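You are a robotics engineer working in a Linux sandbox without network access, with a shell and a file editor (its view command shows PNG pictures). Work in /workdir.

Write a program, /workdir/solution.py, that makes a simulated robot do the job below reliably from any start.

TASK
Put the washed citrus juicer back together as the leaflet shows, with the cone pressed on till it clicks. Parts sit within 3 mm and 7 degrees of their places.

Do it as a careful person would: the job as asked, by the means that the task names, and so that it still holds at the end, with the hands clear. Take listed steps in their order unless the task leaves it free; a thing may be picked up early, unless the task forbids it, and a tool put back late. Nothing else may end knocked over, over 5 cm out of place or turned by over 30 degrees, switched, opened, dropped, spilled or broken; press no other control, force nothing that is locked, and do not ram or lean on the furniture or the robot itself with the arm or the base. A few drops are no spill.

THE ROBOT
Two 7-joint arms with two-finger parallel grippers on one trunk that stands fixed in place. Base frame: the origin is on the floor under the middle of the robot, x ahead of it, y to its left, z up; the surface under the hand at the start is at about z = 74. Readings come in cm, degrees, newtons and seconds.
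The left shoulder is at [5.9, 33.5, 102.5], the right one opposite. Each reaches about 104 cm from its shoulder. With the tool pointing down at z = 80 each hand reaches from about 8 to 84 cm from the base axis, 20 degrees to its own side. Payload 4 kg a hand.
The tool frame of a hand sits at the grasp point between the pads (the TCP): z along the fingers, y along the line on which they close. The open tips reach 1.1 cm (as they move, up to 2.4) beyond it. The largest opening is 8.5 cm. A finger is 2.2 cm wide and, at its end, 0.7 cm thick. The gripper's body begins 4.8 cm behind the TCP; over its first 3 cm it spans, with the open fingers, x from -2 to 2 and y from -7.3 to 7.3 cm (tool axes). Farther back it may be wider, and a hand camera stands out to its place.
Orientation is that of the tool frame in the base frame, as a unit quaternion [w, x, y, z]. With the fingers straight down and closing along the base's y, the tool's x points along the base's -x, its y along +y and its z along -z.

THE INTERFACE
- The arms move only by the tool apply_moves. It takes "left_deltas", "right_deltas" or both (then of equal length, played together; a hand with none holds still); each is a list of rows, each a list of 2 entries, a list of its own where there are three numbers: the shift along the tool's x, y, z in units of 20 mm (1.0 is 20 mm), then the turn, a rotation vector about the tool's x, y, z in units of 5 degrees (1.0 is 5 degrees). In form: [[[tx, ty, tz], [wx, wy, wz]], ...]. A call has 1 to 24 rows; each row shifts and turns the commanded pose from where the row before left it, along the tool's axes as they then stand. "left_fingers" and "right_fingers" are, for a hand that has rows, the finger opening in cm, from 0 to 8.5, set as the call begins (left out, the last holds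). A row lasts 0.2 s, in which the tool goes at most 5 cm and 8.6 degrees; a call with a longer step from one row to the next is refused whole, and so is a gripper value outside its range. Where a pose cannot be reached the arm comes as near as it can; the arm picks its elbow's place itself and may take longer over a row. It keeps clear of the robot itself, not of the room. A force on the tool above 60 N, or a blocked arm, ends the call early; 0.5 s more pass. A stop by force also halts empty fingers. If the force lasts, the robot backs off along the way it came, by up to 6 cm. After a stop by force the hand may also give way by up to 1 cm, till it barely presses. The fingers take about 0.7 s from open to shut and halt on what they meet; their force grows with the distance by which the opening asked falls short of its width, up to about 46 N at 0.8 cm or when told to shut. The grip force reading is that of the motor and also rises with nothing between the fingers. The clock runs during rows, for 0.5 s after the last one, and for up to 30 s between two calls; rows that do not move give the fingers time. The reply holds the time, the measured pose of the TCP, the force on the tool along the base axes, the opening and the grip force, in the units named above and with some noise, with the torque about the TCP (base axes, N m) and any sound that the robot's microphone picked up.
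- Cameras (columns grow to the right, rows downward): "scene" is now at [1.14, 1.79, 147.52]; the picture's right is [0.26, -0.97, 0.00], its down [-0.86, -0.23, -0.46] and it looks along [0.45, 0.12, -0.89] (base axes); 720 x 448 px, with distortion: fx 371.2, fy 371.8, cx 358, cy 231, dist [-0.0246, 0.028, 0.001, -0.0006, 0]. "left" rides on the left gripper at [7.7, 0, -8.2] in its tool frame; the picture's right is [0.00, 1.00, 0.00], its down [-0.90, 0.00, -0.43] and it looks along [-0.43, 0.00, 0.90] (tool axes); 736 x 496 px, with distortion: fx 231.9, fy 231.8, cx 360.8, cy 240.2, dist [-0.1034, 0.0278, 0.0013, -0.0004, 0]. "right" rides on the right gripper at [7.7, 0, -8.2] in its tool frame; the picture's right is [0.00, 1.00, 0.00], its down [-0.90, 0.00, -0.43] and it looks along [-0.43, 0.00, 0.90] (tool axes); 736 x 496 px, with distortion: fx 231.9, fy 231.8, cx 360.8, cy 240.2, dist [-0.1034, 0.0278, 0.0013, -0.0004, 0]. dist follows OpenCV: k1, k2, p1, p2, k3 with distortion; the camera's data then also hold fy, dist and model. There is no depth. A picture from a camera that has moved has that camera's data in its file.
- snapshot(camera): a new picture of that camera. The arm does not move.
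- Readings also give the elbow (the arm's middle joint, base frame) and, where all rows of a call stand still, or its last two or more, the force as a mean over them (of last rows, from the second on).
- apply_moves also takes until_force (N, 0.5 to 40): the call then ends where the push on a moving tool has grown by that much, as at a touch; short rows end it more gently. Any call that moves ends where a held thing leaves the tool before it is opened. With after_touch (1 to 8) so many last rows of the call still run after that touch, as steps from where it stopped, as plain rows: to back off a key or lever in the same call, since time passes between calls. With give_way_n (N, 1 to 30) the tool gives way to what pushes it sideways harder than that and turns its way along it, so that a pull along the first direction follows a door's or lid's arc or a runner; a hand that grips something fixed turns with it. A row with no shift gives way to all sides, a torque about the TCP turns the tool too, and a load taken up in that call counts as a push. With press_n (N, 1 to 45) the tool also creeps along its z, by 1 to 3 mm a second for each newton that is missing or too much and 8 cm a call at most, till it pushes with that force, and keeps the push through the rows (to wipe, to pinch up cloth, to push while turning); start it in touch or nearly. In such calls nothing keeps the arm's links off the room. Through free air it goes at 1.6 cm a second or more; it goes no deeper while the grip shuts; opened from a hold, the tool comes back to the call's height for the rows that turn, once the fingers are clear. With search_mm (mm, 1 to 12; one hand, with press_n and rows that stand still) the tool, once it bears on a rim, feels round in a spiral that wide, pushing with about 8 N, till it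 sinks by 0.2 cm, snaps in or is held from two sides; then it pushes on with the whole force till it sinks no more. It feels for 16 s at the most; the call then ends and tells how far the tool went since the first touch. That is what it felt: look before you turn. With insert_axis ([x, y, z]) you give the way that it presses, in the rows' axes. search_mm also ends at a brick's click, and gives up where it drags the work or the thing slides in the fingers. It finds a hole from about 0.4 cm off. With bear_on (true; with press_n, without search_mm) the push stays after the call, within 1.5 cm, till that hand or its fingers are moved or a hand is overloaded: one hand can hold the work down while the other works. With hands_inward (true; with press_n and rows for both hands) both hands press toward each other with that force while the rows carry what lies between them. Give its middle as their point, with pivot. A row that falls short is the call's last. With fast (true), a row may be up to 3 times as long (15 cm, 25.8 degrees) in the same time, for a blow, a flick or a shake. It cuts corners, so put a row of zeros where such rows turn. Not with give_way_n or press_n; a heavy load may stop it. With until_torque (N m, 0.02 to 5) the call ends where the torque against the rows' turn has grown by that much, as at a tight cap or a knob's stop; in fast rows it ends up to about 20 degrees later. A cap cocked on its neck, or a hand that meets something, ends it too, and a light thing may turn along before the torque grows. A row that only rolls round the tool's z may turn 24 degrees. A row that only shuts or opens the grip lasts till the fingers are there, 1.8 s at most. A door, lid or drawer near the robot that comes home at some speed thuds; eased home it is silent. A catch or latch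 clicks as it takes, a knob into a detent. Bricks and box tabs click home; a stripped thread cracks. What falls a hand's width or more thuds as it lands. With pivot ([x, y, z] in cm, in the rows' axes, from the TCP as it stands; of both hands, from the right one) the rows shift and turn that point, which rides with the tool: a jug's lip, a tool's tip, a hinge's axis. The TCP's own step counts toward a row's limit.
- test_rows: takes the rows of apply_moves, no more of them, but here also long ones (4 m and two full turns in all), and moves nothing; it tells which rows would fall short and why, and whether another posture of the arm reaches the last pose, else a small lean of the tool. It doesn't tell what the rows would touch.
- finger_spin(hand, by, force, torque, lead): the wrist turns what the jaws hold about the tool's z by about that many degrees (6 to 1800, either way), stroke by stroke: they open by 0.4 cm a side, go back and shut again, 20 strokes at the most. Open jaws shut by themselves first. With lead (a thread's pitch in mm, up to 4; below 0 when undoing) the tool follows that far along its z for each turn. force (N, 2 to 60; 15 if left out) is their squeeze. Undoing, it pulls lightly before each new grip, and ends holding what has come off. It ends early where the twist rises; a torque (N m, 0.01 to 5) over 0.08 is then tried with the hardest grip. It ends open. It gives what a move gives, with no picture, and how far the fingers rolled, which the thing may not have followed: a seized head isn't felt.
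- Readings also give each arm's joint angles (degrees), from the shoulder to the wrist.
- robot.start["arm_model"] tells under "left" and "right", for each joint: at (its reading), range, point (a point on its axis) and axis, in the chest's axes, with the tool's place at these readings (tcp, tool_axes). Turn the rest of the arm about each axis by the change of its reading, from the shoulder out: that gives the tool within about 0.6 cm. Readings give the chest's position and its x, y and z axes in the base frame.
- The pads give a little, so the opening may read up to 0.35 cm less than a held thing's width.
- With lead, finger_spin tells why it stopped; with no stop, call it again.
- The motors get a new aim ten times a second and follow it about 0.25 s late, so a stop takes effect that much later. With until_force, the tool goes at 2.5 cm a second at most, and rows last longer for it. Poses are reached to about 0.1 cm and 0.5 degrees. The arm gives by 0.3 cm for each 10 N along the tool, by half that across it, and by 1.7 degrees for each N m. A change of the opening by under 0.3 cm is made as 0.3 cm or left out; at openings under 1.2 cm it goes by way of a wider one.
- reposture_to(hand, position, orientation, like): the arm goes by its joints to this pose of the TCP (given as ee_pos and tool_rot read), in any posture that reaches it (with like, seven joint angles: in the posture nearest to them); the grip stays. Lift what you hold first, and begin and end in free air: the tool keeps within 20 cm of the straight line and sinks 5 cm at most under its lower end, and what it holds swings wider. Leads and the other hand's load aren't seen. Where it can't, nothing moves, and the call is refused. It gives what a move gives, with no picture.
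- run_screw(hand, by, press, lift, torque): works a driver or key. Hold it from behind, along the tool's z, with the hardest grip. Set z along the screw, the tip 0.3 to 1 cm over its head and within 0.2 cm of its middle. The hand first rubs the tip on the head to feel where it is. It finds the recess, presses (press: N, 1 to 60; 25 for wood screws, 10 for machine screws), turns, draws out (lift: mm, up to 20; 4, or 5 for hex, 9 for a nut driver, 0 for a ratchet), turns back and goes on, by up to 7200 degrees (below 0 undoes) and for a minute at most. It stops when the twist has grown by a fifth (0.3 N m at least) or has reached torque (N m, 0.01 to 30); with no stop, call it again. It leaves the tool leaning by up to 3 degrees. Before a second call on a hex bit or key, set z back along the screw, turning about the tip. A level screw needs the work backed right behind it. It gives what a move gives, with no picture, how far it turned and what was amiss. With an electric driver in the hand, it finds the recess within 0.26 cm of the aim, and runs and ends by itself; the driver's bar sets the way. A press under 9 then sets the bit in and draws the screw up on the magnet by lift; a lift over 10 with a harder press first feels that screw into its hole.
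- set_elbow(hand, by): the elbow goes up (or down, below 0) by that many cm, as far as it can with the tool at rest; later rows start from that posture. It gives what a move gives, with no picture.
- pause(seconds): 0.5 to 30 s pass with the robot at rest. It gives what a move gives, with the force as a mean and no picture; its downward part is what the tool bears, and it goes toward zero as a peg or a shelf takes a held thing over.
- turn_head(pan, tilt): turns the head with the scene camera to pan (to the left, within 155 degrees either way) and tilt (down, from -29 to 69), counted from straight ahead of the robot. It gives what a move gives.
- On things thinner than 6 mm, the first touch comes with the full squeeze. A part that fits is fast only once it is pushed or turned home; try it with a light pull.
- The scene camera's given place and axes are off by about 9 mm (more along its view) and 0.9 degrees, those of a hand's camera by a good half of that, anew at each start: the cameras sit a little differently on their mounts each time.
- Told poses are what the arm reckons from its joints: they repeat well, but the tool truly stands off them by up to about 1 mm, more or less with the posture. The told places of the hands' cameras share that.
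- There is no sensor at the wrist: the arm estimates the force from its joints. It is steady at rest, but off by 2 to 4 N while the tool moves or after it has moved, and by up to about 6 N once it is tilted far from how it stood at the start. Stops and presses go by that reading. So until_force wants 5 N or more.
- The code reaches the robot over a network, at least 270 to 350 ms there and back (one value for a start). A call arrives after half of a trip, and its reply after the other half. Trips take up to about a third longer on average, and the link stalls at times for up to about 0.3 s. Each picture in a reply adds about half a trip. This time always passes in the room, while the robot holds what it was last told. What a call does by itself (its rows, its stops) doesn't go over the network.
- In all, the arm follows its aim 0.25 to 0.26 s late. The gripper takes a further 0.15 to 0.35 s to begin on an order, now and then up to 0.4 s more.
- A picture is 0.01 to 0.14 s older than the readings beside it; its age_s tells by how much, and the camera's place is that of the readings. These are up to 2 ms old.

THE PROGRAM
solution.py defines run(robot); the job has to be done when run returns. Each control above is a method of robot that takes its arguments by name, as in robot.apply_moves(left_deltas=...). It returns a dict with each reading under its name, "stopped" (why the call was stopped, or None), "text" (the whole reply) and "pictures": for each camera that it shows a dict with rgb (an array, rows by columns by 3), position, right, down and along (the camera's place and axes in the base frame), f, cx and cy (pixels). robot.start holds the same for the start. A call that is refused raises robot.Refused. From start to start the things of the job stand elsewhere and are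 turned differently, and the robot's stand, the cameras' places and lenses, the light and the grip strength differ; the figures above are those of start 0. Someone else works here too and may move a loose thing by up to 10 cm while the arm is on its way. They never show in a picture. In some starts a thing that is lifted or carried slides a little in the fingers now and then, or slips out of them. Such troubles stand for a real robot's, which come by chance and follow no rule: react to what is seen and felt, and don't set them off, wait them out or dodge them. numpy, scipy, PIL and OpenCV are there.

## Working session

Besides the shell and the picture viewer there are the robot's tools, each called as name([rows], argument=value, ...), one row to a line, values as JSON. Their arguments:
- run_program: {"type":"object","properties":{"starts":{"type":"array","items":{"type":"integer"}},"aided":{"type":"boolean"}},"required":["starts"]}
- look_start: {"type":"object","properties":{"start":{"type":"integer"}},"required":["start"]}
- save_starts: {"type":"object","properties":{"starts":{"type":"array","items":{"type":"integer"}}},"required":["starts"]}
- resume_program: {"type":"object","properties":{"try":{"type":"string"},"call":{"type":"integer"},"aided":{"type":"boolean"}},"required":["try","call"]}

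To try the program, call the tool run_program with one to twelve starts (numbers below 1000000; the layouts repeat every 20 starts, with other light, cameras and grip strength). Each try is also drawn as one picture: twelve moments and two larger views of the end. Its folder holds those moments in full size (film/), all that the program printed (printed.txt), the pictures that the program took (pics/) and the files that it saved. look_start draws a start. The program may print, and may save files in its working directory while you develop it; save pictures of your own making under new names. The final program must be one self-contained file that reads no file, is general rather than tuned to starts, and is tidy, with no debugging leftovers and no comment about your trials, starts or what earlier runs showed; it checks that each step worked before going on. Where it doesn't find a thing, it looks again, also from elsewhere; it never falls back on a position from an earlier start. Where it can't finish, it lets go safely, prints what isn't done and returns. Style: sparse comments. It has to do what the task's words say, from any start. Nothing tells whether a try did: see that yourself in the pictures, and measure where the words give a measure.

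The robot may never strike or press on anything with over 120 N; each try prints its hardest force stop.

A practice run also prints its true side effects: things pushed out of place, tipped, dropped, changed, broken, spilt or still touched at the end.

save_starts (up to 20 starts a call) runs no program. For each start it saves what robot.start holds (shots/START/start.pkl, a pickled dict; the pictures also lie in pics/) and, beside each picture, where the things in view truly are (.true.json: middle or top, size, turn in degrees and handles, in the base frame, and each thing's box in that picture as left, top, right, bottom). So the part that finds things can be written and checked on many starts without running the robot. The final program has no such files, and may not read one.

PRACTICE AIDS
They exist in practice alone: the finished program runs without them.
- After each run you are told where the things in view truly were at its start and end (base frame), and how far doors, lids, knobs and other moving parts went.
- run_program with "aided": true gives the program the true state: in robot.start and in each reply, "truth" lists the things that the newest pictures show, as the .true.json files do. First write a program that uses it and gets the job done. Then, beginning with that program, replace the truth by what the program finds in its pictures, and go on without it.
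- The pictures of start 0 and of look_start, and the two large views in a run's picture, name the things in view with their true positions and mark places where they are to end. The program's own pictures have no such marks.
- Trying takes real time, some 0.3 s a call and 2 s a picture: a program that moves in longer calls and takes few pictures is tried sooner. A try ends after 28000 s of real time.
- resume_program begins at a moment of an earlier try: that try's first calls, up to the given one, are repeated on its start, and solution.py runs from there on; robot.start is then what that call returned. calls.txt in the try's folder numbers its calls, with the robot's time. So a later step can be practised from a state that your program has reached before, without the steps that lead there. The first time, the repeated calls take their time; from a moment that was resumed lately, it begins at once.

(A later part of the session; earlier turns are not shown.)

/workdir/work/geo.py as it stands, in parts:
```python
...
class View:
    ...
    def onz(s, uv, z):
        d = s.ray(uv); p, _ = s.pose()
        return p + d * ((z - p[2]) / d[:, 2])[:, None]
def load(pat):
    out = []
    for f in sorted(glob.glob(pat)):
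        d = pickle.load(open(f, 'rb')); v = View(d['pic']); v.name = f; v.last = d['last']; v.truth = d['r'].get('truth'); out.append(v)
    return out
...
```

```bash
cd /workdir; cat > work/lib2.py <<'E'
import numpy as np, cv2, pickle
from scipy.spatial.transform import Rotation as Rot
DOWN = np.diag([-1.0, 1.0, -1.0]); UP = np.array([0, 0, 1.0])
SH = np.array([5.9, 33.5, 102.5])
def rot(axis, deg): return Rot.from_rotvec(np.radians(deg) * np.asarray(axis, float)).as_matrix()
def tool(yaw, pitch=0.0): return rot(UP, yaw) @ rot([0, 1, 0], pitch) @ DOWN
def qmat(q): return Rot.from_quat([q[1], q[2], q[3], q[0]]).as_matrix()
def bearing(p): return np.degrees(np.arctan2(p[1] - SH[1], p[0] - SH[0]))
def split(p, R):
    x, y, z, w = Rot.from_matrix(R @ DOWN).as_quat()
    lo = bearing(p - 31 * R[:, 2]) - 6
    yaw = (np.degrees(2 * np.arctan2(z, w)) - lo) % 360 + lo
    return yaw, Rot.from_matrix(R @ DOWN @ rot(UP, -yaw)).as_rotvec()
Z = [[0.0, 0.0, 0.0], [0.0, 0.0, 0.0]]
def short(r, h='left'):
    return f"t {r['t']} p {r[h+'_ee_pos']} F {r[h+'_wrist_force']} op {r[h+'_opening']} gf {r[h+'_grasp_force']}" + (f" STOP {r['stopped'][28:70]}" if r['stopped'] else '') + ''.join(f' | {k}: {v}' for k, v in r.items() if not k.startswith(('left', 'right', 'chest', 'head', 'stopped')) and k not in ('t', 'text', 'truth', 'pictures', 'stopped'))
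class Bot:
    def __init__(s, robot):
        s.r = robot; s.last = robot.start; s.n = 0; s.T = {}
        s.cmd = {h: s.pose(h) for h in ('left', 'right')}; s.upd(robot.start); s.yaw = 0.0
    def upd(s, r):
        for t in r.get('truth') or []: s.T[t['name']] = t
        if r.get('heard'): print('   HEARD', r['heard'])
    def tr(s, name):
        return [t for k, t in s.T.items() if name in k][0]
    def ts(s, *names):
        return ' ; '.join(f"{n} {s.tr(n)['centre']} yaw {s.tr(n)['yaw']} tilt {s.tr(n)['tilt']} z {s.tr(n)['foot_top_z'][0]}" for n in names)
    def pose(s, h='left'):
        return np.array(s.last[h + '_ee_pos'], float), qmat(s.last[h + '_tool_rot'])
    def call(s, rows, fingers=None, h='left', **kw):
        a = {h + '_deltas': rows}
        if fingers is not None: a[h + '_fingers'] = fingers
        s.last = s.r.apply_moves(**a, **kw); s.upd(s.last)
        if s.last['stopped']: s.cmd[h] = s.pose(h)
        return s.last
    def go(s, p, R=None, fingers=None, step=4.0, h='left', turn=8.0, **kw):
        p0, R0 = s.cmd[h]
        R = R0 if R is None else R
        p = np.array(p, float)
        y0, s0 = split(p0, R0); y1, s1 = split(p, R)
        y0 += 360 * round((s.yaw - y0) / 360)
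        if h == 'right': y1 = y0
        n = int(np.ceil(max(1e-6, np.linalg.norm(p - p0) / step, (abs(y1 - y0) + np.degrees(np.linalg.norm(s1 - s0))) / turn)))
        rows = []; Ra = R0
        for i in range(1, n + 1):
            f = i / n
            Rb = Rot.from_rotvec(s0 + f * (s1 - s0)).as_matrix() @ tool(y0 + f * (y1 - y0))
            rows.append([list(map(float, Ra.T @ (p - p0) / n / 2)), list(map(float, np.degrees(Rot.from_matrix(Ra.T @ Rb).as_rotvec()) / 5))]); Ra = Rb
        s.cmd[h] = (p, R)
        for i in range(0, len(rows), 24):
            r = s.call(rows[i:i + 24], fingers, h, **kw)
            if r['stopped']: break
        if h == 'left': s.yaw = split(*s.pose())[0]
        e = s.pose(h)[0] - p
        if np.linalg.norm(e) > 0.25 and not r['stopped'] and not kw:
            if np.linalg.norm(e) > 0.8: print('   short by', np.round(e, 2), r[h + '_joint angles'])
            s.cmd[h] = s.pose(h)
        return r
    def snap(s, cam='left', tag=''):
        r = s.r.snapshot(camera=cam); s.upd(r)
        pic = r['pictures'][cam]
        s.n += 1
        d = {k: v for k, v in r.items() if k != 'pictures'}
        pickle.dump(dict(pic=pic, r=d, cam=cam, last={k: v for k, v in s.last.items() if k != 'pictures'}), open(f'snap_{s.n:02d}_{tag}.pkl', 'wb'))
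        return r
E
cat > work/e8.py <<'E'
def xy(b, name):
    t = b.tr(name); c = np.array(t['centre'][:2])
    if name == 'jug':
        c = c - 1.45 * np.array([np.cos(np.radians(t['yaw'])), np.sin(np.radians(t['yaw']))])
    return c
def over(b, name, z, R, fingers=None, off=(0, 0), tag='', **kw):
    for i in range(3):
        c = xy(b, name)
        r = b.go(np.r_[c + off, z], R, fingers, **kw); b.snap('left', name + tag)
        if r['stopped']: print('   ', short(r)); break
        if np.linalg.norm(xy(b, name) - c) < 0.3: break
        print('   MOVED', name, c, xy(b, name))
    return xy(b, name)
def inhand(b, name):
    p, R = b.pose(); t = b.tr(name)
    v = R.T @ (np.r_[xy(b, name), t['centre'][2]] - p)
    return v
def log(b, name, tag):
    print(f'  {name} {tag}: inhand', np.round(inhand(b, name), 2), 'tilt', b.tr(name)['tilt'], 'yaw', b.tr(name)['yaw'], short(b.last)[:140])
def away(b, c, others):
    best = None
    for yaw in np.arange(30, 300, 10) + bearing(c):
        R = tool(yaw); pts = [c + R[:2, 0] * 9, c + R[:2, 1] * 7, c - R[:2, 1] * 7]
        m = min(np.linalg.norm(q - xy(b, o)) - r for q in pts for o, r in others)
        sc = min(m, 5) - 0.15 * max(q[0] - c[0] for q in pts) - 0.1 * max(q[1] - c[1] for q in pts)
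        if best is None or sc > best[0]: best = sc, yaw
    return best[1]
SPEC = dict(drive=(4.0, 80.5, 91.0, 88.8, 86.2), jug=(4.6, 79.6, 96.5, 96.3, 85.8), strainer=(2.5, 78.3, 95.0, 94.8, 89.8), cone=(7.3, 76.4, 93.0, 92.5, 89.1), cover=(5.0, 82.0, 101.5, 101.3, 95.0))
def do(b, name):
    op, zg, zc, zh, zs = SPEC[name]
    for attempt in range(3):
        c = xy(b, name); off = np.zeros(2)
        if b.tr(name)['tilt'] > 8 or abs(b.tr(name)['foot_top_z'][0] - 74.2) > 0.5:
            print('BADPOSE', b.ts(name)); b.go(np.r_[c, 104]); b.snap('left', 'bad'); b.snap('scene', 'bad'); return False
        R = tool(bearing(c) + 110)
        if name == 'cone': R = tool(away(b, c, [('motor', 7.5), ('cover', 6.5)]))
        if name == 'cover': R = tool(bearing(c) + 180, 20 if np.linalg.norm(c - SH[:2]) > 60 else 0)
        if name == 'strainer':
            d = c - xy(b, 'motor'); d = d / np.linalg.norm(d) * 0.7 + [-1, 0]; d /= np.linalg.norm(d); off = 6.85 * d
            yaw = np.degrees(np.arctan2(d[1], d[0])) + 90
            R = tool(yaw) if 40 < (yaw - bearing(c)) % 360 < 220 else tool(yaw + 180)
        b.go(np.r_[b.pose()[0][:2], max(zc, b.pose()[0][2])])
        over(b, name, max(zc, 95), R, op, off, 'high')
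        c = over(b, name, zg + 6, R, op, off, 'low')
        c = over(b, name, zg + 0.01, R, op, off, 'at', step=1, until_force=8)
        b.call([Z], 0.0); log(b, name, 'grip')
        b.go(np.r_[c + off, zc], step=2); b.snap('left', name + 'lift'); log(b, name, 'lift')
        def lost(): return b.last['left_grasp_force'] < 38 or np.linalg.norm(inhand(b, name)) > 10 or (b.last['stopped'] and 'left the tool' in b.last['stopped'])
        if not lost():
            m = xy(b, 'motor')
            if name == 'cover': R = tool(bearing(m) + 180, 20 if np.linalg.norm(c - SH[:2]) > 60 else 0)
            if name == 'drive': R = rot(UP, (b.tr('motor')['yaw'] - b.tr('drive')['yaw'] + 30) % 60 - 30) @ R
            if name == 'jug': R = rot(UP, np.clip((-90 - b.tr('jug')['yaw'] + 180) % 360 - 180, -60, 180)) @ R
            over(b, 'motor', zc, R, None, -(R @ inhand(b, name))[:2], '_' + name, step=2); log(b, name, 'carried')
        if not lost():
            over(b, 'motor', zh, R, None, -(R @ inhand(b, name))[:2], '_' + name + '2', step=2); log(b, name, 'hover')
        if lost():
            b.last = b.r.pause(seconds=2); b.upd(b.last); b.call([Z], op); b.snap('scene', 'lost'); b.snap('left', 'lost'); print('LOST', b.ts(name)); b.cmd['left'] = b.pose()
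            continue
        p = b.cmd['left'][0]
        b.go(np.r_[p[:2], zs - 1.2], until_force=7, step=0.5); b.snap('left', name + 'in'); log(b, name, 'in')
        b.call([Z], op if name != 'strainer' else 1.6); b.go(np.r_[p[:2], zs + 5], step=2); b.snap('left', name + 'done')
        if name == 'cone':
            b.go(np.r_[p[:2], 95.5], fingers=0); b.go(np.r_[p[:2], 93], until_force=7, step=0.5); print('  top', short(b.last))
            p, R = b.pose()
            for dz in (0.6, 1.0, 1.4, 1.8, 2.2):
                b.go(p - [0, 0, dz], step=0.15, give_way_n=30) if 0 else b.call([[[0, 0, (0.6 if dz == 0.6 else 0.4) / 8], [0, 0, 0]]] * 4)
                print('  press', short(b.last))
                if b.last.get('heard') or b.last['left_wrist_force'][2] > 45: break
            b.cmd['left'] = (p - [0, 0, dz], R)
            b.go(p + [0, 0, 4]); b.snap('left', 'pressed')
        print('DONE', name, 'rel', np.round(xy(b, name) - xy(b, 'motor'), 2), b.ts(name), 'baseyaw', b.tr('motor')['yaw'])
        return True
def run(robot):
    b = Bot(robot)
    b.go([36, -48, 110], h='right')
    for yaw, d, z in [(40, 1, 90), (130, 4, 87), (220, -3, 92), (300, 2, 88)]:
        c = xy(b, 'motor'); R = tool(bearing(c) + yaw)
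        b.go(np.r_[c - d * R[:2, 0], z], R); b.snap('left', 'cal')
        if np.linalg.norm(xy(b, 'motor') - c) > 0.3: print('   MOVED base', c, xy(b, 'motor'))
    for name in SPEC:
        if not do(b, name): break
    b.go(np.r_[b.pose()[0][:2], 106]); b.snap('left', 'end'); b.snap('scene', 'end')
E
cat work/lib2.py work/e8.py > solution.py
```

```text
(no output)
```

run_program(starts=[1,2,3,4], aided=true)

```text
start 1: the program ran to its end; ended at 89 s after 54 calls; force stops 0; side effects: none; picture: runs/010_start1/film.png
truly, at the start (base frame, cm): juicer motor base middle [46.7, 21.8, 77.9], turned 7.0 degrees; drive spindle middle [28.4, 36.6, 78.8], turned -87.0 degrees; juice jug middle [30.4, -15.1, 77.4], turned -100.0 degrees; pulp strainer middle [47.2, 42.0, 75.5], turned 51.0 degrees; dust cover middle [47.5, -1.4, 77.8], turned 0.0 degrees; reamer cone middle [31.2, 49.1, 76.6], turned -153.0 degrees; spindle holder middle [28.4, 36.6, 75.0], turned -87.0 degrees; ice pack middle [34.5, -36.5, 75.1], turned -90.0 degrees; leaflet middle [73.0, 12.5, 87.3], turned -87.0 degrees; short divider middle [47.3, -45.0, 77.4], turned -90.0 degrees
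truly, at the end (base frame, cm): juicer motor base middle [42.7, 13.0, 77.9], turned 6.0 degrees; drive spindle middle [28.3, 36.6, 78.8], turned -161.0 degrees; juice jug middle [30.4, -15.1, 77.4], turned -100.0 degrees; pulp strainer middle [47.2, 42.0, 75.5], turned 51.0 degrees; dust cover middle [47.5, -1.4, 77.8], turned 0.0 degrees; reamer cone middle [31.2, 49.1, 76.6], turned -153.0 degrees; spindle holder middle [28.3, 36.6, 75.0], turned -87.0 degrees; dressing pot middle [35.5, -46.0, 76.0], turned -90.0 degrees; short divider middle [47.3, -45.0, 77.4], turned -90.0 degrees; long divider middle [51.4, -45.0, 77.4], turned -90.0 degrees; ice pack middle [34.5, -36.5, 75.1], turned -90.0 degrees; peg rack middle [49.5, -45.0, 75.5], turned -90.0 degrees; lunch box middle [44.5, -65.5, 77.0], turned -90.0 degrees
   MOVED base [46.7 21.8] [42.7 13. ]
  drive grip: inhand [-0.04  0.03  1.79] tilt 0 yaw -88.0 t 36.8 p [28.45, 36.58, 80.59] F [-0.2, -1.4, 2.3] op 1.68 gf 36.9
  drive lift: inhand [-0.06  0.04  1.82] tilt 0 yaw -88.0 t 39.1 p [28.47, 36.57, 91.12] F [1.2, -0.4, -1.2] op 1.68 gf 36.3
   HEARD thud
LOST drive [28.4, 36.5, 78.8] yaw -92.0 tilt 1 z 74.4
  drive grip: inhand [0.07 0.   1.72] tilt 1 yaw -92.0 t 57.0 p [28.47, 36.67, 80.52] F [-1.5, 0.7, 1.5] op 1.68 gf 36.2
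  drive lift: inhand [0.08 0.03 1.77] tilt 0 yaw -92.0 t 59.8 p [28.39, 36.69, 90.97] F [-1.8, 0.2, 0.0] op 1.68 gf 37.2
   HEARD thud
LOST drive [28.3, 36.6, 78.8] yaw -153.0 tilt 0 z 74.4
  drive grip: inhand [-0.06  0.01  1.76] tilt 1 yaw -153.0 t 77.5 p [28.43, 36.65, 80.56] F [0.0, -0.8, -0.1] op 1.68 gf 36.3
  drive lift: inhand [-0.06 -0.03  1.71] tilt 1 yaw -153.0 t 79.6 p [28.3, 36.53, 91.01] F [0.3, 0.9, -0.1] op 1.68 gf 36.7
LOST drive [28.3, 36.7, 78.8] yaw -161.0 tilt 1 z 74.4

start 2: the program ran to its end; ended at 185 s after 115 calls; force stops 0; side effects: none; picture: runs/010_start2/film.png
truly, at the start (base frame, cm): juicer motor base middle [51.0, 19.6, 77.9], turned -79.0 degrees; drive spindle middle [26.2, 29.0, 78.8], turned -117.0 degrees; juice jug middle [32.8, -10.7, 77.4], turned 168.0 degrees; pulp strainer middle [57.9, 40.4, 75.5], turned 3.0 degrees; dust cover middle [52.6, -7.0, 77.8], turned -180.0 degrees; reamer cone middle [34.1, 43.1, 76.6], turned -108.0 degrees; spindle holder middle [26.2, 29.0, 75.0], turned -117.0 degrees; ice pack middle [34.5, -36.5, 75.1], turned -90.0 degrees; leaflet middle [72.6, 8.2, 87.3], turned -90.0 degrees; short divider middle [47.3, -45.0, 77.4], turned -90.0 degrees; long divider middle [51.4, -45.0, 77.4], turned -90.0 degrees
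truly, at the end (base frame, cm): juicer motor base middle [51.0, 19.6, 77.9], turned -79.0 degrees; drive spindle middle [51.0, 19.6, 84.6], turned -139.0 degrees; juice jug middle [51.1, 18.2, 83.6], turned -90.0 degrees; pulp strainer middle [51.0, 19.6, 87.5], turned 3.0 degrees; dust cover middle [51.0, 19.6, 91.2], turned -155.0 degrees; reamer cone middle [51.0, 19.6, 89.3], turned -108.0 degrees; leaflet middle [72.6, 8.2, 87.3], turned -90.0 degrees; dressing pot middle [35.5, -46.0, 76.0], turned -90.0 degrees; short divider middle [47.3, -45.0, 77.4], turned -90.0 degrees; long divider middle [51.4, -45.0, 77.4], turned -90.0 degrees; ice pack middle [34.5, -36.5, 75.1], turned -90.0 degrees; peg rack middle [49.5, -45.0, 75.5], turned -90.0 degrees; lunch box middle [44.5, -65.5, 77.0], turned -90.0 degrees; spindle holder middle [26.2, 29.0, 75.0], turned -117.0 degrees
42.8
  strainer carried: inhand [-0.01 -6.81  2.76] tilt 0 yaw 4.0 t 102.4 p [45.8, 23.9, 94.87] F [0.8, -0.5, -1.3] op 0.41 gf 42.4
  strainer hover: inhand [ 0.06 -6.82  2.82] tilt 0 yaw 4.0 t 104.0 p [45.84, 23.95, 94.73] F [1.0, -0.2, -0.5] op 0.41 gf 42.9
  strainer in: inhand [-0.04 -6.76  2.79] tilt 0 yaw 4.0 t 107.8 p [45.92, 23.94, 90.28] F [1.7, -1.1, 1.6] op 0.41 gf 42.6 STOP ): the force on the tool changed by as muc
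DONE strainer rel [0.1 0. ] strainer [51.1, 19.6, 87.5] yaw 3.0 tilt 0 z 86.0 baseyaw -79.0
  cone grip: inhand [ 0.05 -0.   -0.13] tilt 0 yaw -108.0 t 124.2 p [34.0, 43.15, 76.47] F [2.3, 1.1, -1.1] op 5.59 gf 46.3
  cone lift: inhand [ 0.04 -0.   -0.13] tilt 0 yaw -108.0 t 126.9 p [34.0, 43.14, 93.07] F [0.8, 0.8, -2.2] op 5.59 gf 46.5
  cone carried: inhand [ 0.06 -0.04 -0.22] tilt 0 yaw -108.0 t 131.4 p [50.96, 19.66, 92.88] F [-0.5, -0.2, -1.0] op 5.59 gf 46.1
  cone hover: inhand [ 0.04 -0.07 -0.15] tilt 0 yaw -108.0 t 133.1 p [50.83, 19.64, 92.45] F [-1.4, -0.3, -0.8] op 5.59 gf 46.6
  cone in: inhand [ 0.02  0.03 -0.11] tilt 0 yaw -108.0 t 136.3 p [50.93, 19.62, 89.29] F [2.2, -0.3, 1.1] op 5.59 gf 46.4 STOP : the force on the tool changed by as much
  top t 143.7 p [51.0, 19.76, 94.41] F [1.7, -1.5, 1.3] op 0.0 gf 35.2 STOP : the force on the tool changed by as much
  press t 145.3 p [51.04, 19.65, 94.38] F [1.9, 1.1, 9.7] op 0.0 gf 36.6
  press t 147.0 p [51.06, 19.6, 94.36] F [2.4, 1.8, 17.9] op 0.0 gf 36.6
  press t 148.7 p [51.04, 19.54, 94.34] F [2.4, 1.4, 25.3] op 0.0 gf 36.9
   HEARD snap
  press t 150.3 p [51.11, 19.52, 94.24] F [1.3, 1.3, 29.1] op 0.0 gf 36.9 | heard: snap
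DONE cone rel [0. 0.] cone [51.0, 19.6, 89.3] yaw -108.0 tilt 0 z 86.7 baseyaw -79.0
  cover grip: inhand [-1.45  0.02  4.06] tilt 0 yaw -180.0 t 165.1 p [52.58, -7.08, 82.11] F [1.3, 0.7, 3.5] op 2.37 gf 46.1
  cover lift: inhand [-1.43  0.02  4.07] tilt 0 yaw -180.0 t 168.1 p [52.56, -7.07, 101.41] F [1.5, -1.1, -1.6] op 2.37 gf 45.9
  cover carried: inhand [-1.39  0.07  4.02] tilt 0 yaw -156.0 t 172.4 p [50.84, 19.59, 101.45] F [0.8, -0.1, -3.2] op 2.37 gf 46.1
  cover hover: inhand [-1.44  0.07  4.04] tilt 0 yaw -156.0 t 174.0 p [50.88, 19.67, 101.29] F [0.4, -1.2, -3.4] op 2.37 gf 45.8
  cover in: inhand [-1.44 -0.01  4.04] tilt 0 yaw -156.0 t 178.2 p [50.96, 19.59, 95.49] F [1.0, 0.3, -2.2] op 2.37 gf 46.1 STOP ): the force on the tool changed by as muc
DONE cover rel [0. 0.] cover [51.0, 19.6, 91.2] yaw -155.0 tilt 0 z 87.4 baseyaw -79.0

start 3: the program ran to its end; ended at 180 s after 114 calls; force stops 0; side effects: none; picture: runs/010_start3/film.png
truly, at the start (base frame, cm): juicer motor base middle [55.2, 9.0, 77.9], turned 106.0 degrees; drive spindle middle [37.7, 22.7, 78.8], turned -101.0 degrees; juice jug middle [36.5, 5.9, 77.4], turned 91.0 degrees; pulp strainer middle [56.6, 34.3, 75.5], turned -62.0 degrees; dust cover middle [51.6, -14.8, 77.8], turned 72.0 degrees; reamer cone middle [38.7, 36.5, 76.6], turned 93.0 degrees; spindle holder middle [37.7, 22.7, 75.0], turned -101.0 degrees; ice pack middle [39.5, -46.5, 75.1], turned -90.0 degrees; short divider middle [52.3, -55.0, 77.4], turned -90.0 degrees; long divider middle [56.4, -55.0, 77.4], turned -90.0 degrees; peg rack middle [54.5, -55.0, 75.5], turned -90.0 degrees; dressing pot middle [40.5, -56.0, 76.0], turned -90.0 degrees
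truly, at the end (base frame, cm): juicer motor base middle [55.3, 9.0, 77.9], turned 106.0 degrees; juice jug middle [55.2, 7.6, 83.6], turned -90.0 degrees; pulp strainer middle [55.3, 9.0, 87.5], turned -63.0 degrees; dust cover middle [55.3, 9.0, 91.2], turned 92.0 degrees; reamer cone middle [55.3, 9.0, 89.3], turned 93.0 degrees; leaflet middle [81.1, 4.6, 87.3], turned -95.0 degrees; ice pack middle [39.5, -46.5, 75.1], turned -90.0 degrees; dressing pot middle [40.5, -56.0, 76.0], turned -90.0 degrees; short divider middle [52.3, -55.0, 77.4], turned -90.0 degrees; spindle holder middle [37.7, 22.7, 75.0], turned -101.0 degrees; long divider middle [56.4, -55.0, 77.4], turned -90.0 degrees; peg rack middle [54.5, -55.0, 75.5], turned -90.0 degrees
.94  2.79] tilt 0 yaw -63.0 t 96.0 p [51.12, 38.25, 94.95] F [-1.3, 0.1, -0.9] op 0.4 gf 39.9
  strainer carried: inhand [ 0.06 -6.75  2.84] tilt 0 yaw -63.0 t 100.0 p [49.58, 13.05, 94.99] F [0.2, -0.5, -0.4] op 0.4 gf 40.3
  strainer hover: inhand [ 0.03 -6.86  2.82] tilt 0 yaw -63.0 t 101.6 p [49.77, 12.99, 94.77] F [-2.7, -0.8, -0.1] op 0.4 gf 40.5
  strainer in: inhand [ 0.04 -6.87  2.76] tilt 0 yaw -63.0 t 105.3 p [49.77, 13.0, 90.23] F [-0.9, 0.5, 1.1] op 0.4 gf 39.8 STOP ): the force on the tool changed by as muc
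DONE strainer rel [ 0.1 -0.1] strainer [55.3, 8.9, 87.5] yaw -63.0 tilt 0 z 86.0 baseyaw 106.0
  cone grip: inhand [-0.04 -0.02 -0.19] tilt 0 yaw 93.0 t 121.5 p [38.68, 36.46, 76.41] F [-1.2, -1.3, 0.2] op 5.56 gf 43.4
  cone lift: inhand [-0.07 -0.04 -0.27] tilt 0 yaw 93.0 t 124.2 p [38.65, 36.43, 92.93] F [0.1, -0.8, -1.2] op 5.56 gf 43.5
  cone carried: inhand [-0.06  0.   -0.15] tilt 0 yaw 93.0 t 129.2 p [55.2, 8.84, 92.95] F [-2.3, -0.3, 0.3] op 5.56 gf 44.0
  cone hover: inhand [-0.05 -0.01 -0.19] tilt 0 yaw 93.0 t 130.8 p [55.19, 8.85, 92.41] F [-1.0, -1.0, 0.4] op 5.56 gf 43.5
  cone in: inhand [-0.04 -0.03 -0.16] tilt 0 yaw 93.0 t 134.1 p [55.27, 8.86, 89.24] F [-1.6, 1.2, 2.1] op 5.56 gf 42.8 STOP ): the force on the tool changed by as muc
  top t 141.7 p [55.23, 8.91, 94.47] F [-0.3, -0.9, 2.0] op 0.0 gf 35.1 STOP : the force on the tool changed by as much
  press t 143.4 p [55.28, 8.88, 94.44] F [-0.9, -0.6, 9.4] op 0.0 gf 33.5
  press t 145.1 p [55.31, 8.85, 94.41] F [-0.9, -0.9, 15.0] op 0.0 gf 33.8
   HEARD snap
  press t 146.8 p [55.38, 8.86, 94.31] F [-2.1, -0.1, 20.9] op 0.0 gf 33.6 | heard: snap
DONE cone rel [0. 0.] cone [55.3, 9.0, 89.3] yaw 93.0 tilt 0 z 86.7 baseyaw 106.0
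  cover grip: inhand [-1.35  0.09  4.08] tilt 0 yaw 72.0 t 160.9 p [51.59, -14.83, 82.2] F [-1.3, -1.5, 3.0] op 2.36 gf 43.7
  cover lift: inhand [-1.32  0.06  4.06] tilt 0 yaw 72.0 t 163.8 p [51.65, -14.74, 101.47] F [-0.2, 0.3, -0.8] op 2.36 gf 43.4
  cover carried: inhand [-1.37  0.11  4.15] tilt 0 yaw 92.0 t 167.8 p [55.25, 9.17, 101.47] F [-1.5, -1.0, -0.7] op 2.36 gf 43.6
  cover hover: inhand [-1.39  0.08  4.07] tilt 0 yaw 92.0 t 169.4 p [55.28, 9.22, 101.3] F [-1.2, -0.4, -1.8] op 2.36 gf 43.4
  cover in: inhand [-1.36  0.1   4.07] tilt 0 yaw 92.0 t 173.5 p [55.35, 9.15, 95.59] F [0.2, 0.1, 1.8] op 2.36 gf 43.7 STOP ): the force on the tool changed by as muc
DONE cover rel [0. 0.] cover [55.3, 9.0, 91.2] yaw 92.0 tilt 0 z 87.4 baseyaw 106.0

start 4: the program ran to its end; ended at 192 s after 129 calls; force stops 0; side effects: none; picture: runs/010_start4/film.png
truly, at the start (base frame, cm): juicer motor base middle [35.5, 11.0, 77.9], turned -76.0 degrees; drive spindle middle [29.2, 29.4, 78.8], turned -87.0 degrees; juice jug middle [34.0, -9.0, 77.4], turned 90.0 degrees; pulp strainer middle [51.1, 30.9, 75.5], turned -28.0 degrees; dust cover middle [53.7, -13.1, 77.8], turned 95.0 degrees; reamer cone middle [27.9, 46.3, 76.6], turned 39.0 degrees; spindle holder middle [29.2, 29.4, 75.0], turned -87.0 degrees; ice pack middle [34.5, -41.5, 75.1], turned -90.0 degrees; leaflet middle [73.7, 13.9, 87.3], turned -89.0 degrees; short divider middle [47.3, -50.0, 77.4], turned -90.0 degrees; long divider middle [51.4, -50.0, 77.4], turned -90.0 degrees
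truly, at the end (base frame, cm): juicer motor base middle [35.5, 11.0, 77.9], turned -76.0 degrees; juice jug middle [36.7, 11.7, 83.6], turned 30.0 degrees; pulp strainer middle [35.5, 10.9, 87.5], turned -29.0 degrees; dust cover middle [35.5, 10.9, 91.2], turned 96.0 degrees; reamer cone middle [35.5, 11.0, 89.3], turned 39.0 degrees; dressing pot middle [35.5, -51.0, 76.0], turned -90.0 degrees; short divider middle [47.3, -50.0, 77.4], turned -90.0 degrees; ice pack middle [34.5, -41.5, 75.1], turned -90.0 degrees; spindle holder middle [29.2, 29.4, 75.0], turned -87.0 degrees; long divider middle [51.4, -50.0, 77.4], turned -90.0 degrees; peg rack middle [49.5, -50.0, 75.5], turned -90.0 degrees; lunch box middle [44.5, -70.5, 77.0], turned -90.0 degrees; leaflet middle [73.7, 13.9, 87.3], turned -89.0 degrees
 87.5] yaw -29.0 tilt 0 z 86.0 baseyaw -76.0
  cone grip: inhand [ 0.01 -0.05 -0.06] tilt 0 yaw 39.0 t 114.6 p [27.85, 46.31, 76.54] F [0.1, -0.6, 1.5] op 5.56 gf 50.6
  cone lift: inhand [ 0.07 -0.09 -0.12] tilt 0 yaw 39.0 t 117.5 p [27.81, 46.27, 93.08] F [-0.4, -0.9, -1.0] op 5.56 gf 50.2
  cone carried: inhand [ 0.14 -0.04 -0.11] tilt 0 yaw 39.0 t 122.6 p [35.46, 10.94, 92.89] F [0.2, -1.0, 0.4] op 5.56 gf 49.7
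  cone hover: inhand [ 0.2  -0.07 -0.18] tilt 0 yaw 39.0 t 124.1 p [35.43, 11.1, 92.42] F [-0.2, -1.5, 0.3] op 5.56 gf 50.4
  cone in: inhand [ 0.19 -0.1  -0.07] tilt 0 yaw 39.0 t 127.2 p [35.5, 11.09, 89.33] F [-1.0, -0.1, -0.4] op 5.56 gf 50.3 STOP : the force on the tool changed by as much
  top t 134.4 p [35.49, 11.09, 94.38] F [-1.1, -0.1, 1.4] op 0.0 gf 39.0 STOP : the force on the tool changed by as much
  press t 136.0 p [35.55, 11.0, 94.31] F [-0.8, -1.0, 12.1] op 0.0 gf 41.3
   HEARD snap
  press t 137.6 p [35.62, 10.92, 94.23] F [-2.2, -1.6, 19.0] op 0.0 gf 39.1 | heard: snap
DONE cone rel [0. 0.] cone [35.5, 11.0, 89.3] yaw 39.0 tilt 0 z 86.7 baseyaw -76.0
  cover grip: inhand [-1.39 -0.1   4.03] tilt 0 yaw 95.0 t 151.1 p [53.67, -13.03, 82.06] F [-1.6, 1.0, 2.4] op 2.36 gf 50.9
  cover lift: inhand [-1.35 -0.05  3.97] tilt 0 yaw 95.0 t 154.0 p [53.8, -13.1, 101.39] F [-1.5, 0.9, -1.0] op 2.36 gf 51.1
   HEARD thud
    t 155.9 p [50.29, -8.5, 101.51] F [-1.4, 0.2, 1.5] op 0.0 gf 36.7 STOP : the held thing left the tool; the comman | heard: thud
  cover carried: inhand [-4.37  0.11 23.64] tilt 0 yaw 88.0 t 155.9 p [50.29, -8.5, 101.51] F [-1.4, 0.2, 1.5] op 0.0 gf 36.7 STOP : the held thing left the tool; the comman | heard: thud
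LOST cover [53.1, -11.3, 77.8] yaw 88.0 tilt 0 z 74.0
  cover grip: inhand [-1.53 -0.03  3.92] tilt 0 yaw 88.0 t 172.8 p [53.15, -11.38, 82.11] F [-1.4, -0.1, 1.0] op 2.36 gf 50.8
  cover lift: inhand [-1.57 -0.12  3.98] tilt 0 yaw 90.0 t 175.6 p [53.1, -11.36, 101.58] F [-1.0, -0.6, -0.5] op 2.36 gf 50.8
  cover carried: inhand [-1.58 -0.09  4.02] tilt 0 yaw 96.0 t 179.9 p [35.51, 10.76, 101.52] F [-1.7, 0.4, -1.3] op 2.36 gf 51.1
  cover hover: inhand [-1.6  -0.08  3.92] tilt 0 yaw 96.0 t 181.4 p [35.57, 10.73, 101.23] F [-1.6, 0.5, 0.1] op 2.36 gf 50.7
  cover in: inhand [-1.62 -0.03  4.  ] tilt 0 yaw 96.0 t 185.7 p [35.6, 10.68, 95.51] F [-1.8, 1.0, 1.4] op 2.36 gf 50.5 STOP ): the force on the tool changed by as muc
DONE cover rel [ 0.  -0.1] cover [35.5, 10.9, 91.2] yaw 96.0 tilt 0 z 87.4 baseyaw -76.0
```

```bash
cd /workdir; for D in $(ls -d runs/* | tail -4); do echo == $D; grep -v ' grip:\| hover:' $D/printed.txt | sed 's/ t [0-9.]* p \[[^]]*\]//' | cut -c1-150; done
```

```text
== runs/010_start1
   MOVED base [46.7 21.8] [42.7 13. ]
  drive lift: inhand [-0.06  0.04  1.82] tilt 0 yaw -88.0 F [1.2, -0.4, -1.2] op 1.68 gf 36.3
   HEARD thud
LOST drive [28.4, 36.5, 78.8] yaw -92.0 tilt 1 z 74.4
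  drive lift: inhand [0.08 0.03 1.77] tilt 0 yaw -92.0 F [-1.8, 0.2, 0.0] op 1.68 gf 37.2
   HEARD thud
LOST drive [28.3, 36.6, 78.8] yaw -153.0 tilt 0 z 74.4
  drive lift: inhand [-0.06 -0.03  1.71] tilt 1 yaw -153.0 F [0.3, 0.9, -0.1] op 1.68 gf 36.7
LOST drive [28.3, 36.7, 78.8] yaw -161.0 tilt 1 z 74.4
== runs/010_start2
   short by [0.13 0.01 1.87] [-59.0, 43.1, -111.2, 133.5, 42.2, 71.3, 7.4]
  drive lift: inhand [0.01 0.02 3.57] tilt 1 yaw -117.0 F [0.4, -0.9, -2.3] op 1.66 gf 47.1
  drive carried: inhand [-0.02  0.05  3.46] tilt 1 yaw -138.0 F [0.0, -0.6, -1.9] op 1.66 gf 46.4
  drive in: inhand [ 0.08 -0.04  3.54] tilt 1 yaw -139.0 F [-1.1, 1.1, -1.3] op 1.66 gf 46.8 STOP : the force on the tool changed by as much
DONE drive rel [0. 0.] drive [51.0, 19.6, 84.6] yaw -139.0 tilt 0 z 80.2 baseyaw -79.0
  jug lift: inhand [ 0.04 -0.17  2.2 ] tilt 0 yaw 168.0 F [0.2, 0.2, -3.8] op 3.03 gf 46.4
  jug carried: inhand [-0.05 -0.09  2.28] tilt 0 yaw -90.0 F [0.1, -1.1, -3.2] op 3.03 gf 47.1
  jug in: inhand [ 0.02 -0.1   2.26] tilt 0 yaw -90.0 F [-0.7, 0.7, 0.2] op 3.03 gf 46.4 STOP ): the force on the tool changed by as muc
DONE jug rel [0.1  0.05] jug [51.1, 18.2, 83.6] yaw -90.0 tilt 0 z 80.2 baseyaw -79.0
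  strainer lift: inhand [-0.02 -6.81  2.8 ] tilt 0 yaw 4.0 F [1.3, 0.4, -1.5] op 0.41 gf 42.8
  strainer carried: inhand [-0.01 -6.81  2.76] tilt 0 yaw 4.0 F [0.8, -0.5, -1.3] op 0.41 gf 42.4
  strainer in: inhand [-0.04 -6.76  2.79] tilt 0 yaw 4.0 F [1.7, -1.1, 1.6] op 0.41 gf 42.6 STOP ): the force on the tool changed by as muc
DONE strainer rel [0.1 0. ] strainer [51.1, 19.6, 87.5] yaw 3.0 tilt 0 z 86.0 baseyaw -79.0
  cone lift: inhand [ 0.04 -0.   -0.13] tilt 0 yaw -108.0 F [0.8, 0.8, -2.2] op 5.59 gf 46.5
  cone carried: inhand [ 0.06 -0.04 -0.22] tilt 0 yaw -108.0 F [-0.5, -0.2, -1.0] op 5.59 gf 46.1
  cone in: inhand [ 0.02  0.03 -0.11] tilt 0 yaw -108.0 F [2.2, -0.3, 1.1] op 5.59 gf 46.4 STOP : the force on the tool changed by as much
  top F [1.7, -1.5, 1.3] op 0.0 gf 35.2 STOP : the force on the tool changed by as much
  press F [1.9, 1.1, 9.7] op 0.0 gf 36.6
  press F [2.4, 1.8, 17.9] op 0.0 gf 36.6
  press F [2.4, 1.4, 25.3] op 0.0 gf 36.9
   HEARD snap
  press F [1.3, 1.3, 29.1] op 0.0 gf 36.9 | heard: snap
DONE cone rel [0. 0.] cone [51.0, 19.6, 89.3] yaw -108.0 tilt 0 z 86.7 baseyaw -79.0
  cover lift: inhand [-1.43  0.02  4.07] tilt 0 yaw -180.0 F [1.5, -1.1, -1.6] op 2.37 gf 45.9
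  cover carried: inhand [-1.39  0.07  4.02] tilt 0 yaw -156.0 F [0.8, -0.1, -3.2] op 2.37 gf 46.1
  cover in: inhand [-1.44 -0.01  4.04] tilt 0 yaw -156.0 F [1.0, 0.3, -2.2] op 2.37 gf 46.1 STOP ): the force on the tool changed by as muc
DONE cover rel [0. 0.] cover [51.0, 19.6, 91.2] yaw -155.0 tilt 0 z 87.4 baseyaw -79.0
== runs/010_start3
  drive lift: inhand [0.01 0.03 1.66] tilt 0 yaw -101.0 F [-1.1, -0.4, 0.0] op 1.68 gf 44.3
  drive carried: inhand [-0.05  0.1   1.6 ] tilt 0 yaw -74.0 F [-1.4, 0.6, -0.8] op 1.68 gf 44.2
  drive in: inhand [-0.05  0.12  1.66] tilt 0 yaw -74.0 F [-1.7, -0.3, 1.6] op 1.68 gf 44.2 STOP : the force on the tool changed by as much
DONE drive rel [0. 0.] drive [55.2, 9.0, 84.6] yaw -74.0 tilt 0 z 80.2 baseyaw 106.0
  jug lift: inhand [ 0.05 -0.    2.25] tilt 0 yaw 92.0 F [-1.1, 0.4, -1.8] op 3.04 gf 43.6
  jug carried: inhand [-0.12 -0.09  2.18] tilt 0 yaw -90.0 F [-2.1, -0.2, -1.2] op 3.04 gf 43.9
  jug in: inhand [-0.12 -0.07  2.25] tilt 0 yaw -90.0 F [-1.2, 1.4, 0.2] op 3.04 gf 44.0 STOP ): the force on the tool changed by as muc
DONE jug rel [0.   0.05] jug [55.2, 7.6, 83.6] yaw -90.0 tilt 0 z 80.2 baseyaw 106.0
  strainer lift: inhand [ 0.04 -6.94  2.79] tilt 0 yaw -63.0 F [-1.3, 0.1, -0.9] op 0.4 gf 39.9
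  strainer carried: inhand [ 0.06 -6.75  2.84] tilt 0 yaw -63.0 F [0.2, -0.5, -0.4] op 0.4 gf 40.3
  strainer in: inhand [ 0.04 -6.87  2.76] tilt 0 yaw -63.0 F [-0.9, 0.5, 1.1] op 0.4 gf 39.8 STOP ): the force on the tool changed by as muc
DONE strainer rel [ 0.1 -0.1] strainer [55.3, 8.9, 87.5] yaw -63.0 tilt 0 z 86.0 baseyaw 106.0
  cone lift: inhand [-0.07 -0.04 -0.27] tilt 0 yaw 93.0 F [0.1, -0.8, -1.2] op 5.56 gf 43.5
  cone carried: inhand [-0.06  0.   -0.15] tilt 0 yaw 93.0 F [-2.3, -0.3, 0.3] op 5.56 gf 44.0
  cone in: inhand [-0.04 -0.03 -0.16] tilt 0 yaw 93.0 F [-1.6, 1.2, 2.1] op 5.56 gf 42.8 STOP ): the force on the tool changed by as muc
  top F [-0.3, -0.9, 2.0] op 0.0 gf 35.1 STOP : the force on the tool changed by as much
  press F [-0.9, -0.6, 9.4] op 0.0 gf 33.5
  press F [-0.9, -0.9, 15.0] op 0.0 gf 33.8
   HEARD snap
  press F [-2.1, -0.1, 20.9] op 0.0 gf 33.6 | heard: snap
DONE cone rel [0. 0.] cone [55.3, 9.0, 89.3] yaw 93.0 tilt 0 z 86.7 baseyaw 106.0
  cover lift: inhand [-1.32  0.06  4.06] tilt 0 yaw 72.0 F [-0.2, 0.3, -0.8] op 2.36 gf 43.4
  cover carried: inhand [-1.37  0.11  4.15] tilt 0 yaw 92.0 F [-1.5, -1.0, -0.7] op 2.36 gf 43.6
  cover in: inhand [-1.36  0.1   4.07] tilt 0 yaw 92.0 F [0.2, 0.1, 1.8] op 2.36 gf 43.7 STOP ): the force on the tool changed by as muc
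DONE cover rel [0. 0.] cover [55.3, 9.0, 91.2] yaw 92.0 tilt 0 z 87.4 baseyaw 106.0
== runs/010_start4
  drive lift: inhand [ 0.02 -0.07  1.83] tilt 0 yaw -87.0 F [0.1, -1.3, -1.6] op 1.67 gf 50.7
  drive carried: inhand [ 0.04 -0.09  1.78] tilt 0 yaw -76.0 F [-0.8, -0.7, 0.5] op 1.67 gf 50.6
  drive in: inhand [ 0.13 -0.08  1.76] tilt 0 yaw -76.0 F [0.0, -2.5, 1.1] op 1.67 gf 50.8 STOP : the force on the tool changed by as much
DONE drive rel [ 0.  -0.1] drive [35.5, 10.9, 84.6] yaw -76.0 tilt 0 z 80.2 baseyaw -76.0
  jug lift: inhand [-0.05 -0.13  2.28] tilt 0 yaw 90.0 F [-0.5, -0.8, -2.2] op 3.08 gf 50.8
  jug carried: inhand [-0.1  -0.08  2.28] tilt 0 yaw 30.0 F [-1.2, -2.3, -1.3] op 3.08 gf 51.3
  jug in: inhand [-0.06 -0.08  2.21] tilt 0 yaw 30.0 F [-1.0, -1.2, 0.1] op 3.08 gf 51.0 STOP ): the force on the tool changed by as muc
DONE jug rel [-0.06 -0.03] jug [36.7, 11.7, 83.6] yaw 30.0 tilt 0 z 80.2 baseyaw -76.0
  strainer lift: inhand [-0.13 -6.89  2.73] tilt 0 yaw -26.0 F [-1.0, -1.5, -0.1] op 0.4 gf 46.8
  strainer carried: inhand [-0.14 -6.85  3.46] tilt 3 yaw -29.0 F [-0.1, -0.7, -0.7] op 0.36 gf 46.3
  strainer in: inhand [-0.05 -6.79  3.25] tilt 1 yaw -29.0 F [-1.7, -1.5, 0.3] op 0.36 gf 46.6 STOP ): the force on the tool changed by as muc
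DONE strainer rel [0. 0.] strainer [35.5, 11.0, 87.5] yaw -29.0 tilt 0 z 86.0 baseyaw -76.0
  cone lift: inhand [ 0.07 -0.09 -0.12] tilt 0 yaw 39.0 F [-0.4, -0.9, -1.0] op 5.56 gf 50.2
  cone carried: inhand [ 0.14 -0.04 -0.11] tilt 0 yaw 39.0 F [0.2, -1.0, 0.4] op 5.56 gf 49.7
  cone in: inhand [ 0.19 -0.1  -0.07] tilt 0 yaw 39.0 F [-1.0, -0.1, -0.4] op 5.56 gf 50.3 STOP : the force on the tool changed by as much
  top F [-1.1, -0.1, 1.4] op 0.0 gf 39.0 STOP : the force on the tool changed by as much
  press F [-0.8, -1.0, 12.1] op 0.0 gf 41.3
   HEARD snap
  press F [-2.2, -1.6, 19.0] op 0.0 gf 39.1 | heard: snap
DONE cone rel [0. 0.] cone [35.5, 11.0, 89.3] yaw 39.0 tilt 0 z 86.7 baseyaw -76.0
  cover lift: inhand [-1.35 -0.05  3.97] tilt 0 yaw 95.0 F [-1.5, 0.9, -1.0] op 2.36 gf 51.1
   HEARD thud
    F [-1.4, 0.2, 1.5] op 0.0 gf 36.7 STOP : the held thing left the tool; the comman | heard: thud
  cover carried: inhand [-4.37  0.11 23.64] tilt 0 yaw 88.0 F [-1.4, 0.2, 1.5] op 0.0 gf 36.7 STOP : the held thing left the tool; the comman | heard:
LOST cover [53.1, -11.3, 77.8] yaw 88.0 tilt 0 z 74.0
  cover lift: inhand [-1.57 -0.12  3.98] tilt 0 yaw 90.0 F [-1.0, -0.6, -0.5] op 2.36 gf 50.8
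  cover carried: inhand [-1.58 -0.09  4.02] tilt 0 yaw 96.0 F [-1.7, 0.4, -1.3] op 2.36 gf 51.1
  cover in: inhand [-1.62 -0.03  4.  ] tilt 0 yaw 96.0 F [-1.8, 1.0, 1.4] op 2.36 gf 50.5 STOP ): the force on the tool changed by as muc
DONE cover rel [ 0.  -0.1] cover [35.5, 10.9, 91.2] yaw 96.0 tilt 0 z 87.4 baseyaw -76.0
```

```bash
cd /workdir; cat > work/c3.py <<'E'
import sys; sys.path.insert(0,'work')
from geo import *
np.set_printoptions(precision=2,suppress=True,linewidth=150)
for v in load('runs/010_start2/snap_0[1-9]*.pkl'):
    print(v.name[-16:],v.last['left_ee_pos'],v.last['left_tool_rot'],v.last['left_joint angles'],v.last['left_elbow'])
print(open('runs/010_start2/printed.txt').read()[:500])
# room geometry from scene pictures
d=pickle.load(open('shots/0/start.pkl','rb')); v=View(d['pictures']['scene'])
print('table',v.onz([[143,236],[240,70],[718,381]],74))
for z in (85,90,92): print('counter',z,v.onz([[103,187],[212,20]],z))
print('leaflet foot',v.onz([[289,105],[443,136]],74))
d=pickle.load(open('shots/3/start.pkl','rb')); v=View(d['pictures']['scene'])
print('table',v.onz([[146,310],[215,110]],74))
for z in (85,90,92): print('counter',z,v.onz([[94,254],[185,80]],z))
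print('leaflet foot',v.onz([[277,148],[425,162]],74),'top',v.onz([[272,27],[441,40]],100.5))
E
python3 work/c3.py
```

```text
/snap_01_cal.pkl [51.94, 19.9, 89.97] [0.0, -0.197, 0.98, 0.001] [-0.1, 33.8, -24.9, 92.2, 16.1, 57.8, 127.5] [29.2, 33.6, 137.6]
/snap_02_cal.pkl [49.42, 23.26, 87.07] [0.0, 0.834, -0.552, 0.001] [12.2, 29.9, -0.3, 101.8, 0.1, 48.2, 54.5] [26.6, 29.11, 138.9]
/snap_03_cal.pkl [53.76, 20.69, 92.05] [0.001, 0.98, 0.197, -0.002] [28.2, 32.3, 22.2, 88.4, -13.4, 62.1, -25.4] [26.3, 22.8, 137.89]
/snap_04_cal.pkl [51.45, 17.6, 88.1] [0.0, 0.625, 0.78, 0.001] [45.1, 37.5, 42.3, 95.1, -28.6, 58.7, -96.0] [24.81, 15.1, 135.59]
05_drivehigh.pkl [26.24, 29.01, 95.22] [0.001, 0.751, -0.66, 0.001] [34.6, -8.2, 21.2, 132.7, 3.3, 54.9, 67.0] [1.6, 36.7, 144.21]
_06_drivelow.pkl [26.2, 29.12, 86.71] [0.002, 0.753, -0.658, -0.001] [31.9, 5.3, 23.5, 143.2, -4.2, 32.1, 77.4] [9.79, 31.29, 144.4]
p_07_driveat.pkl [26.33, 29.05, 82.38] [0.001, 0.751, -0.661, -0.001] [-43.2, 48.7, -86.1, 145.0, 65.5, 55.2, -9.7] [27.9, 55.19, 130.7]
08_drivelift.pkl [26.33, 29.01, 92.87] [0.001, 0.751, -0.661, -0.002] [-59.0, 43.1, -111.2, 133.5, 42.2, 71.3, 7.4] [19.4, 57.99, 133.6]
_motor_drive.pkl [51.03, 19.66, 90.96] [0.002, -0.615, 0.789, -0.001] [-23.6, 59.0, -84.4, 92.4, 59.3, 83.9, 38.5] [38.3, 48.3, 124.69]
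  drive grip: inhand [0.06 0.03 3.58] tilt 1 yaw -117.0 t 36.0 p [26.34, 29.06, 82.38] F [0.8, 0.3, -1.6] op 1.66 gf 47.1
   short by [0.13 0.01 1.87] [-59.0, 43.1, -111.2, 133.5, 42.2, 71.3, 7.4]
  drive lift: inhand [0.01 0.02 3.57] tilt 1 yaw -117.0 t 38.1 p [26.33, 29.01, 92.87] F [0.4, -0.9, -2.3] op 1.66 gf 47.1
  drive carried: inhand [-0.02  0.05  3.46] tilt 1 yaw -138.0 t 42.3 p [51.03, 19.66, 90.96] F [0.0, -0.6, -1.9] op 1.66 gf 46.4
  drive hover: inhand [0.08 0.05 3.62] tilt 1 yaw -
table [[ 24.72  57.65  74.  ]
 [ 80.4   58.39  74.  ]
 [ 25.36 -60.25  74.  ]]
counter 85 [[29.12 62.95 85.  ]
 [85.08 65.29 85.  ]]
counter 90 [[26.88 58.06 90.  ]
 [78.37 60.21 90.  ]]
counter 92 [[25.99 56.11 92.  ]
 [75.68 58.18 92.  ]]
leaflet foot [[70.81 39.81 74.  ]
 [70.68 -2.46 74.  ]]
table [[24.25 48.09 74.  ]
 [89.82 49.54 74.  ]]
counter 85 [[32.19 55.9  85.  ]
 [89.33 54.32 85.  ]]
counter 90 [[29.78 51.48 90.  ]
 [82.38 50.03 90.  ]]
counter 92 [[28.82 49.72 92.  ]
 [79.61 48.32 92.  ]]
leaflet foot [[ 73.96  26.96  74.  ]
 [ 70.17 -16.23  74.  ]] top [[ 89.73  25.46 100.5 ]
 [ 85.63 -16.75 100.5 ]]
```

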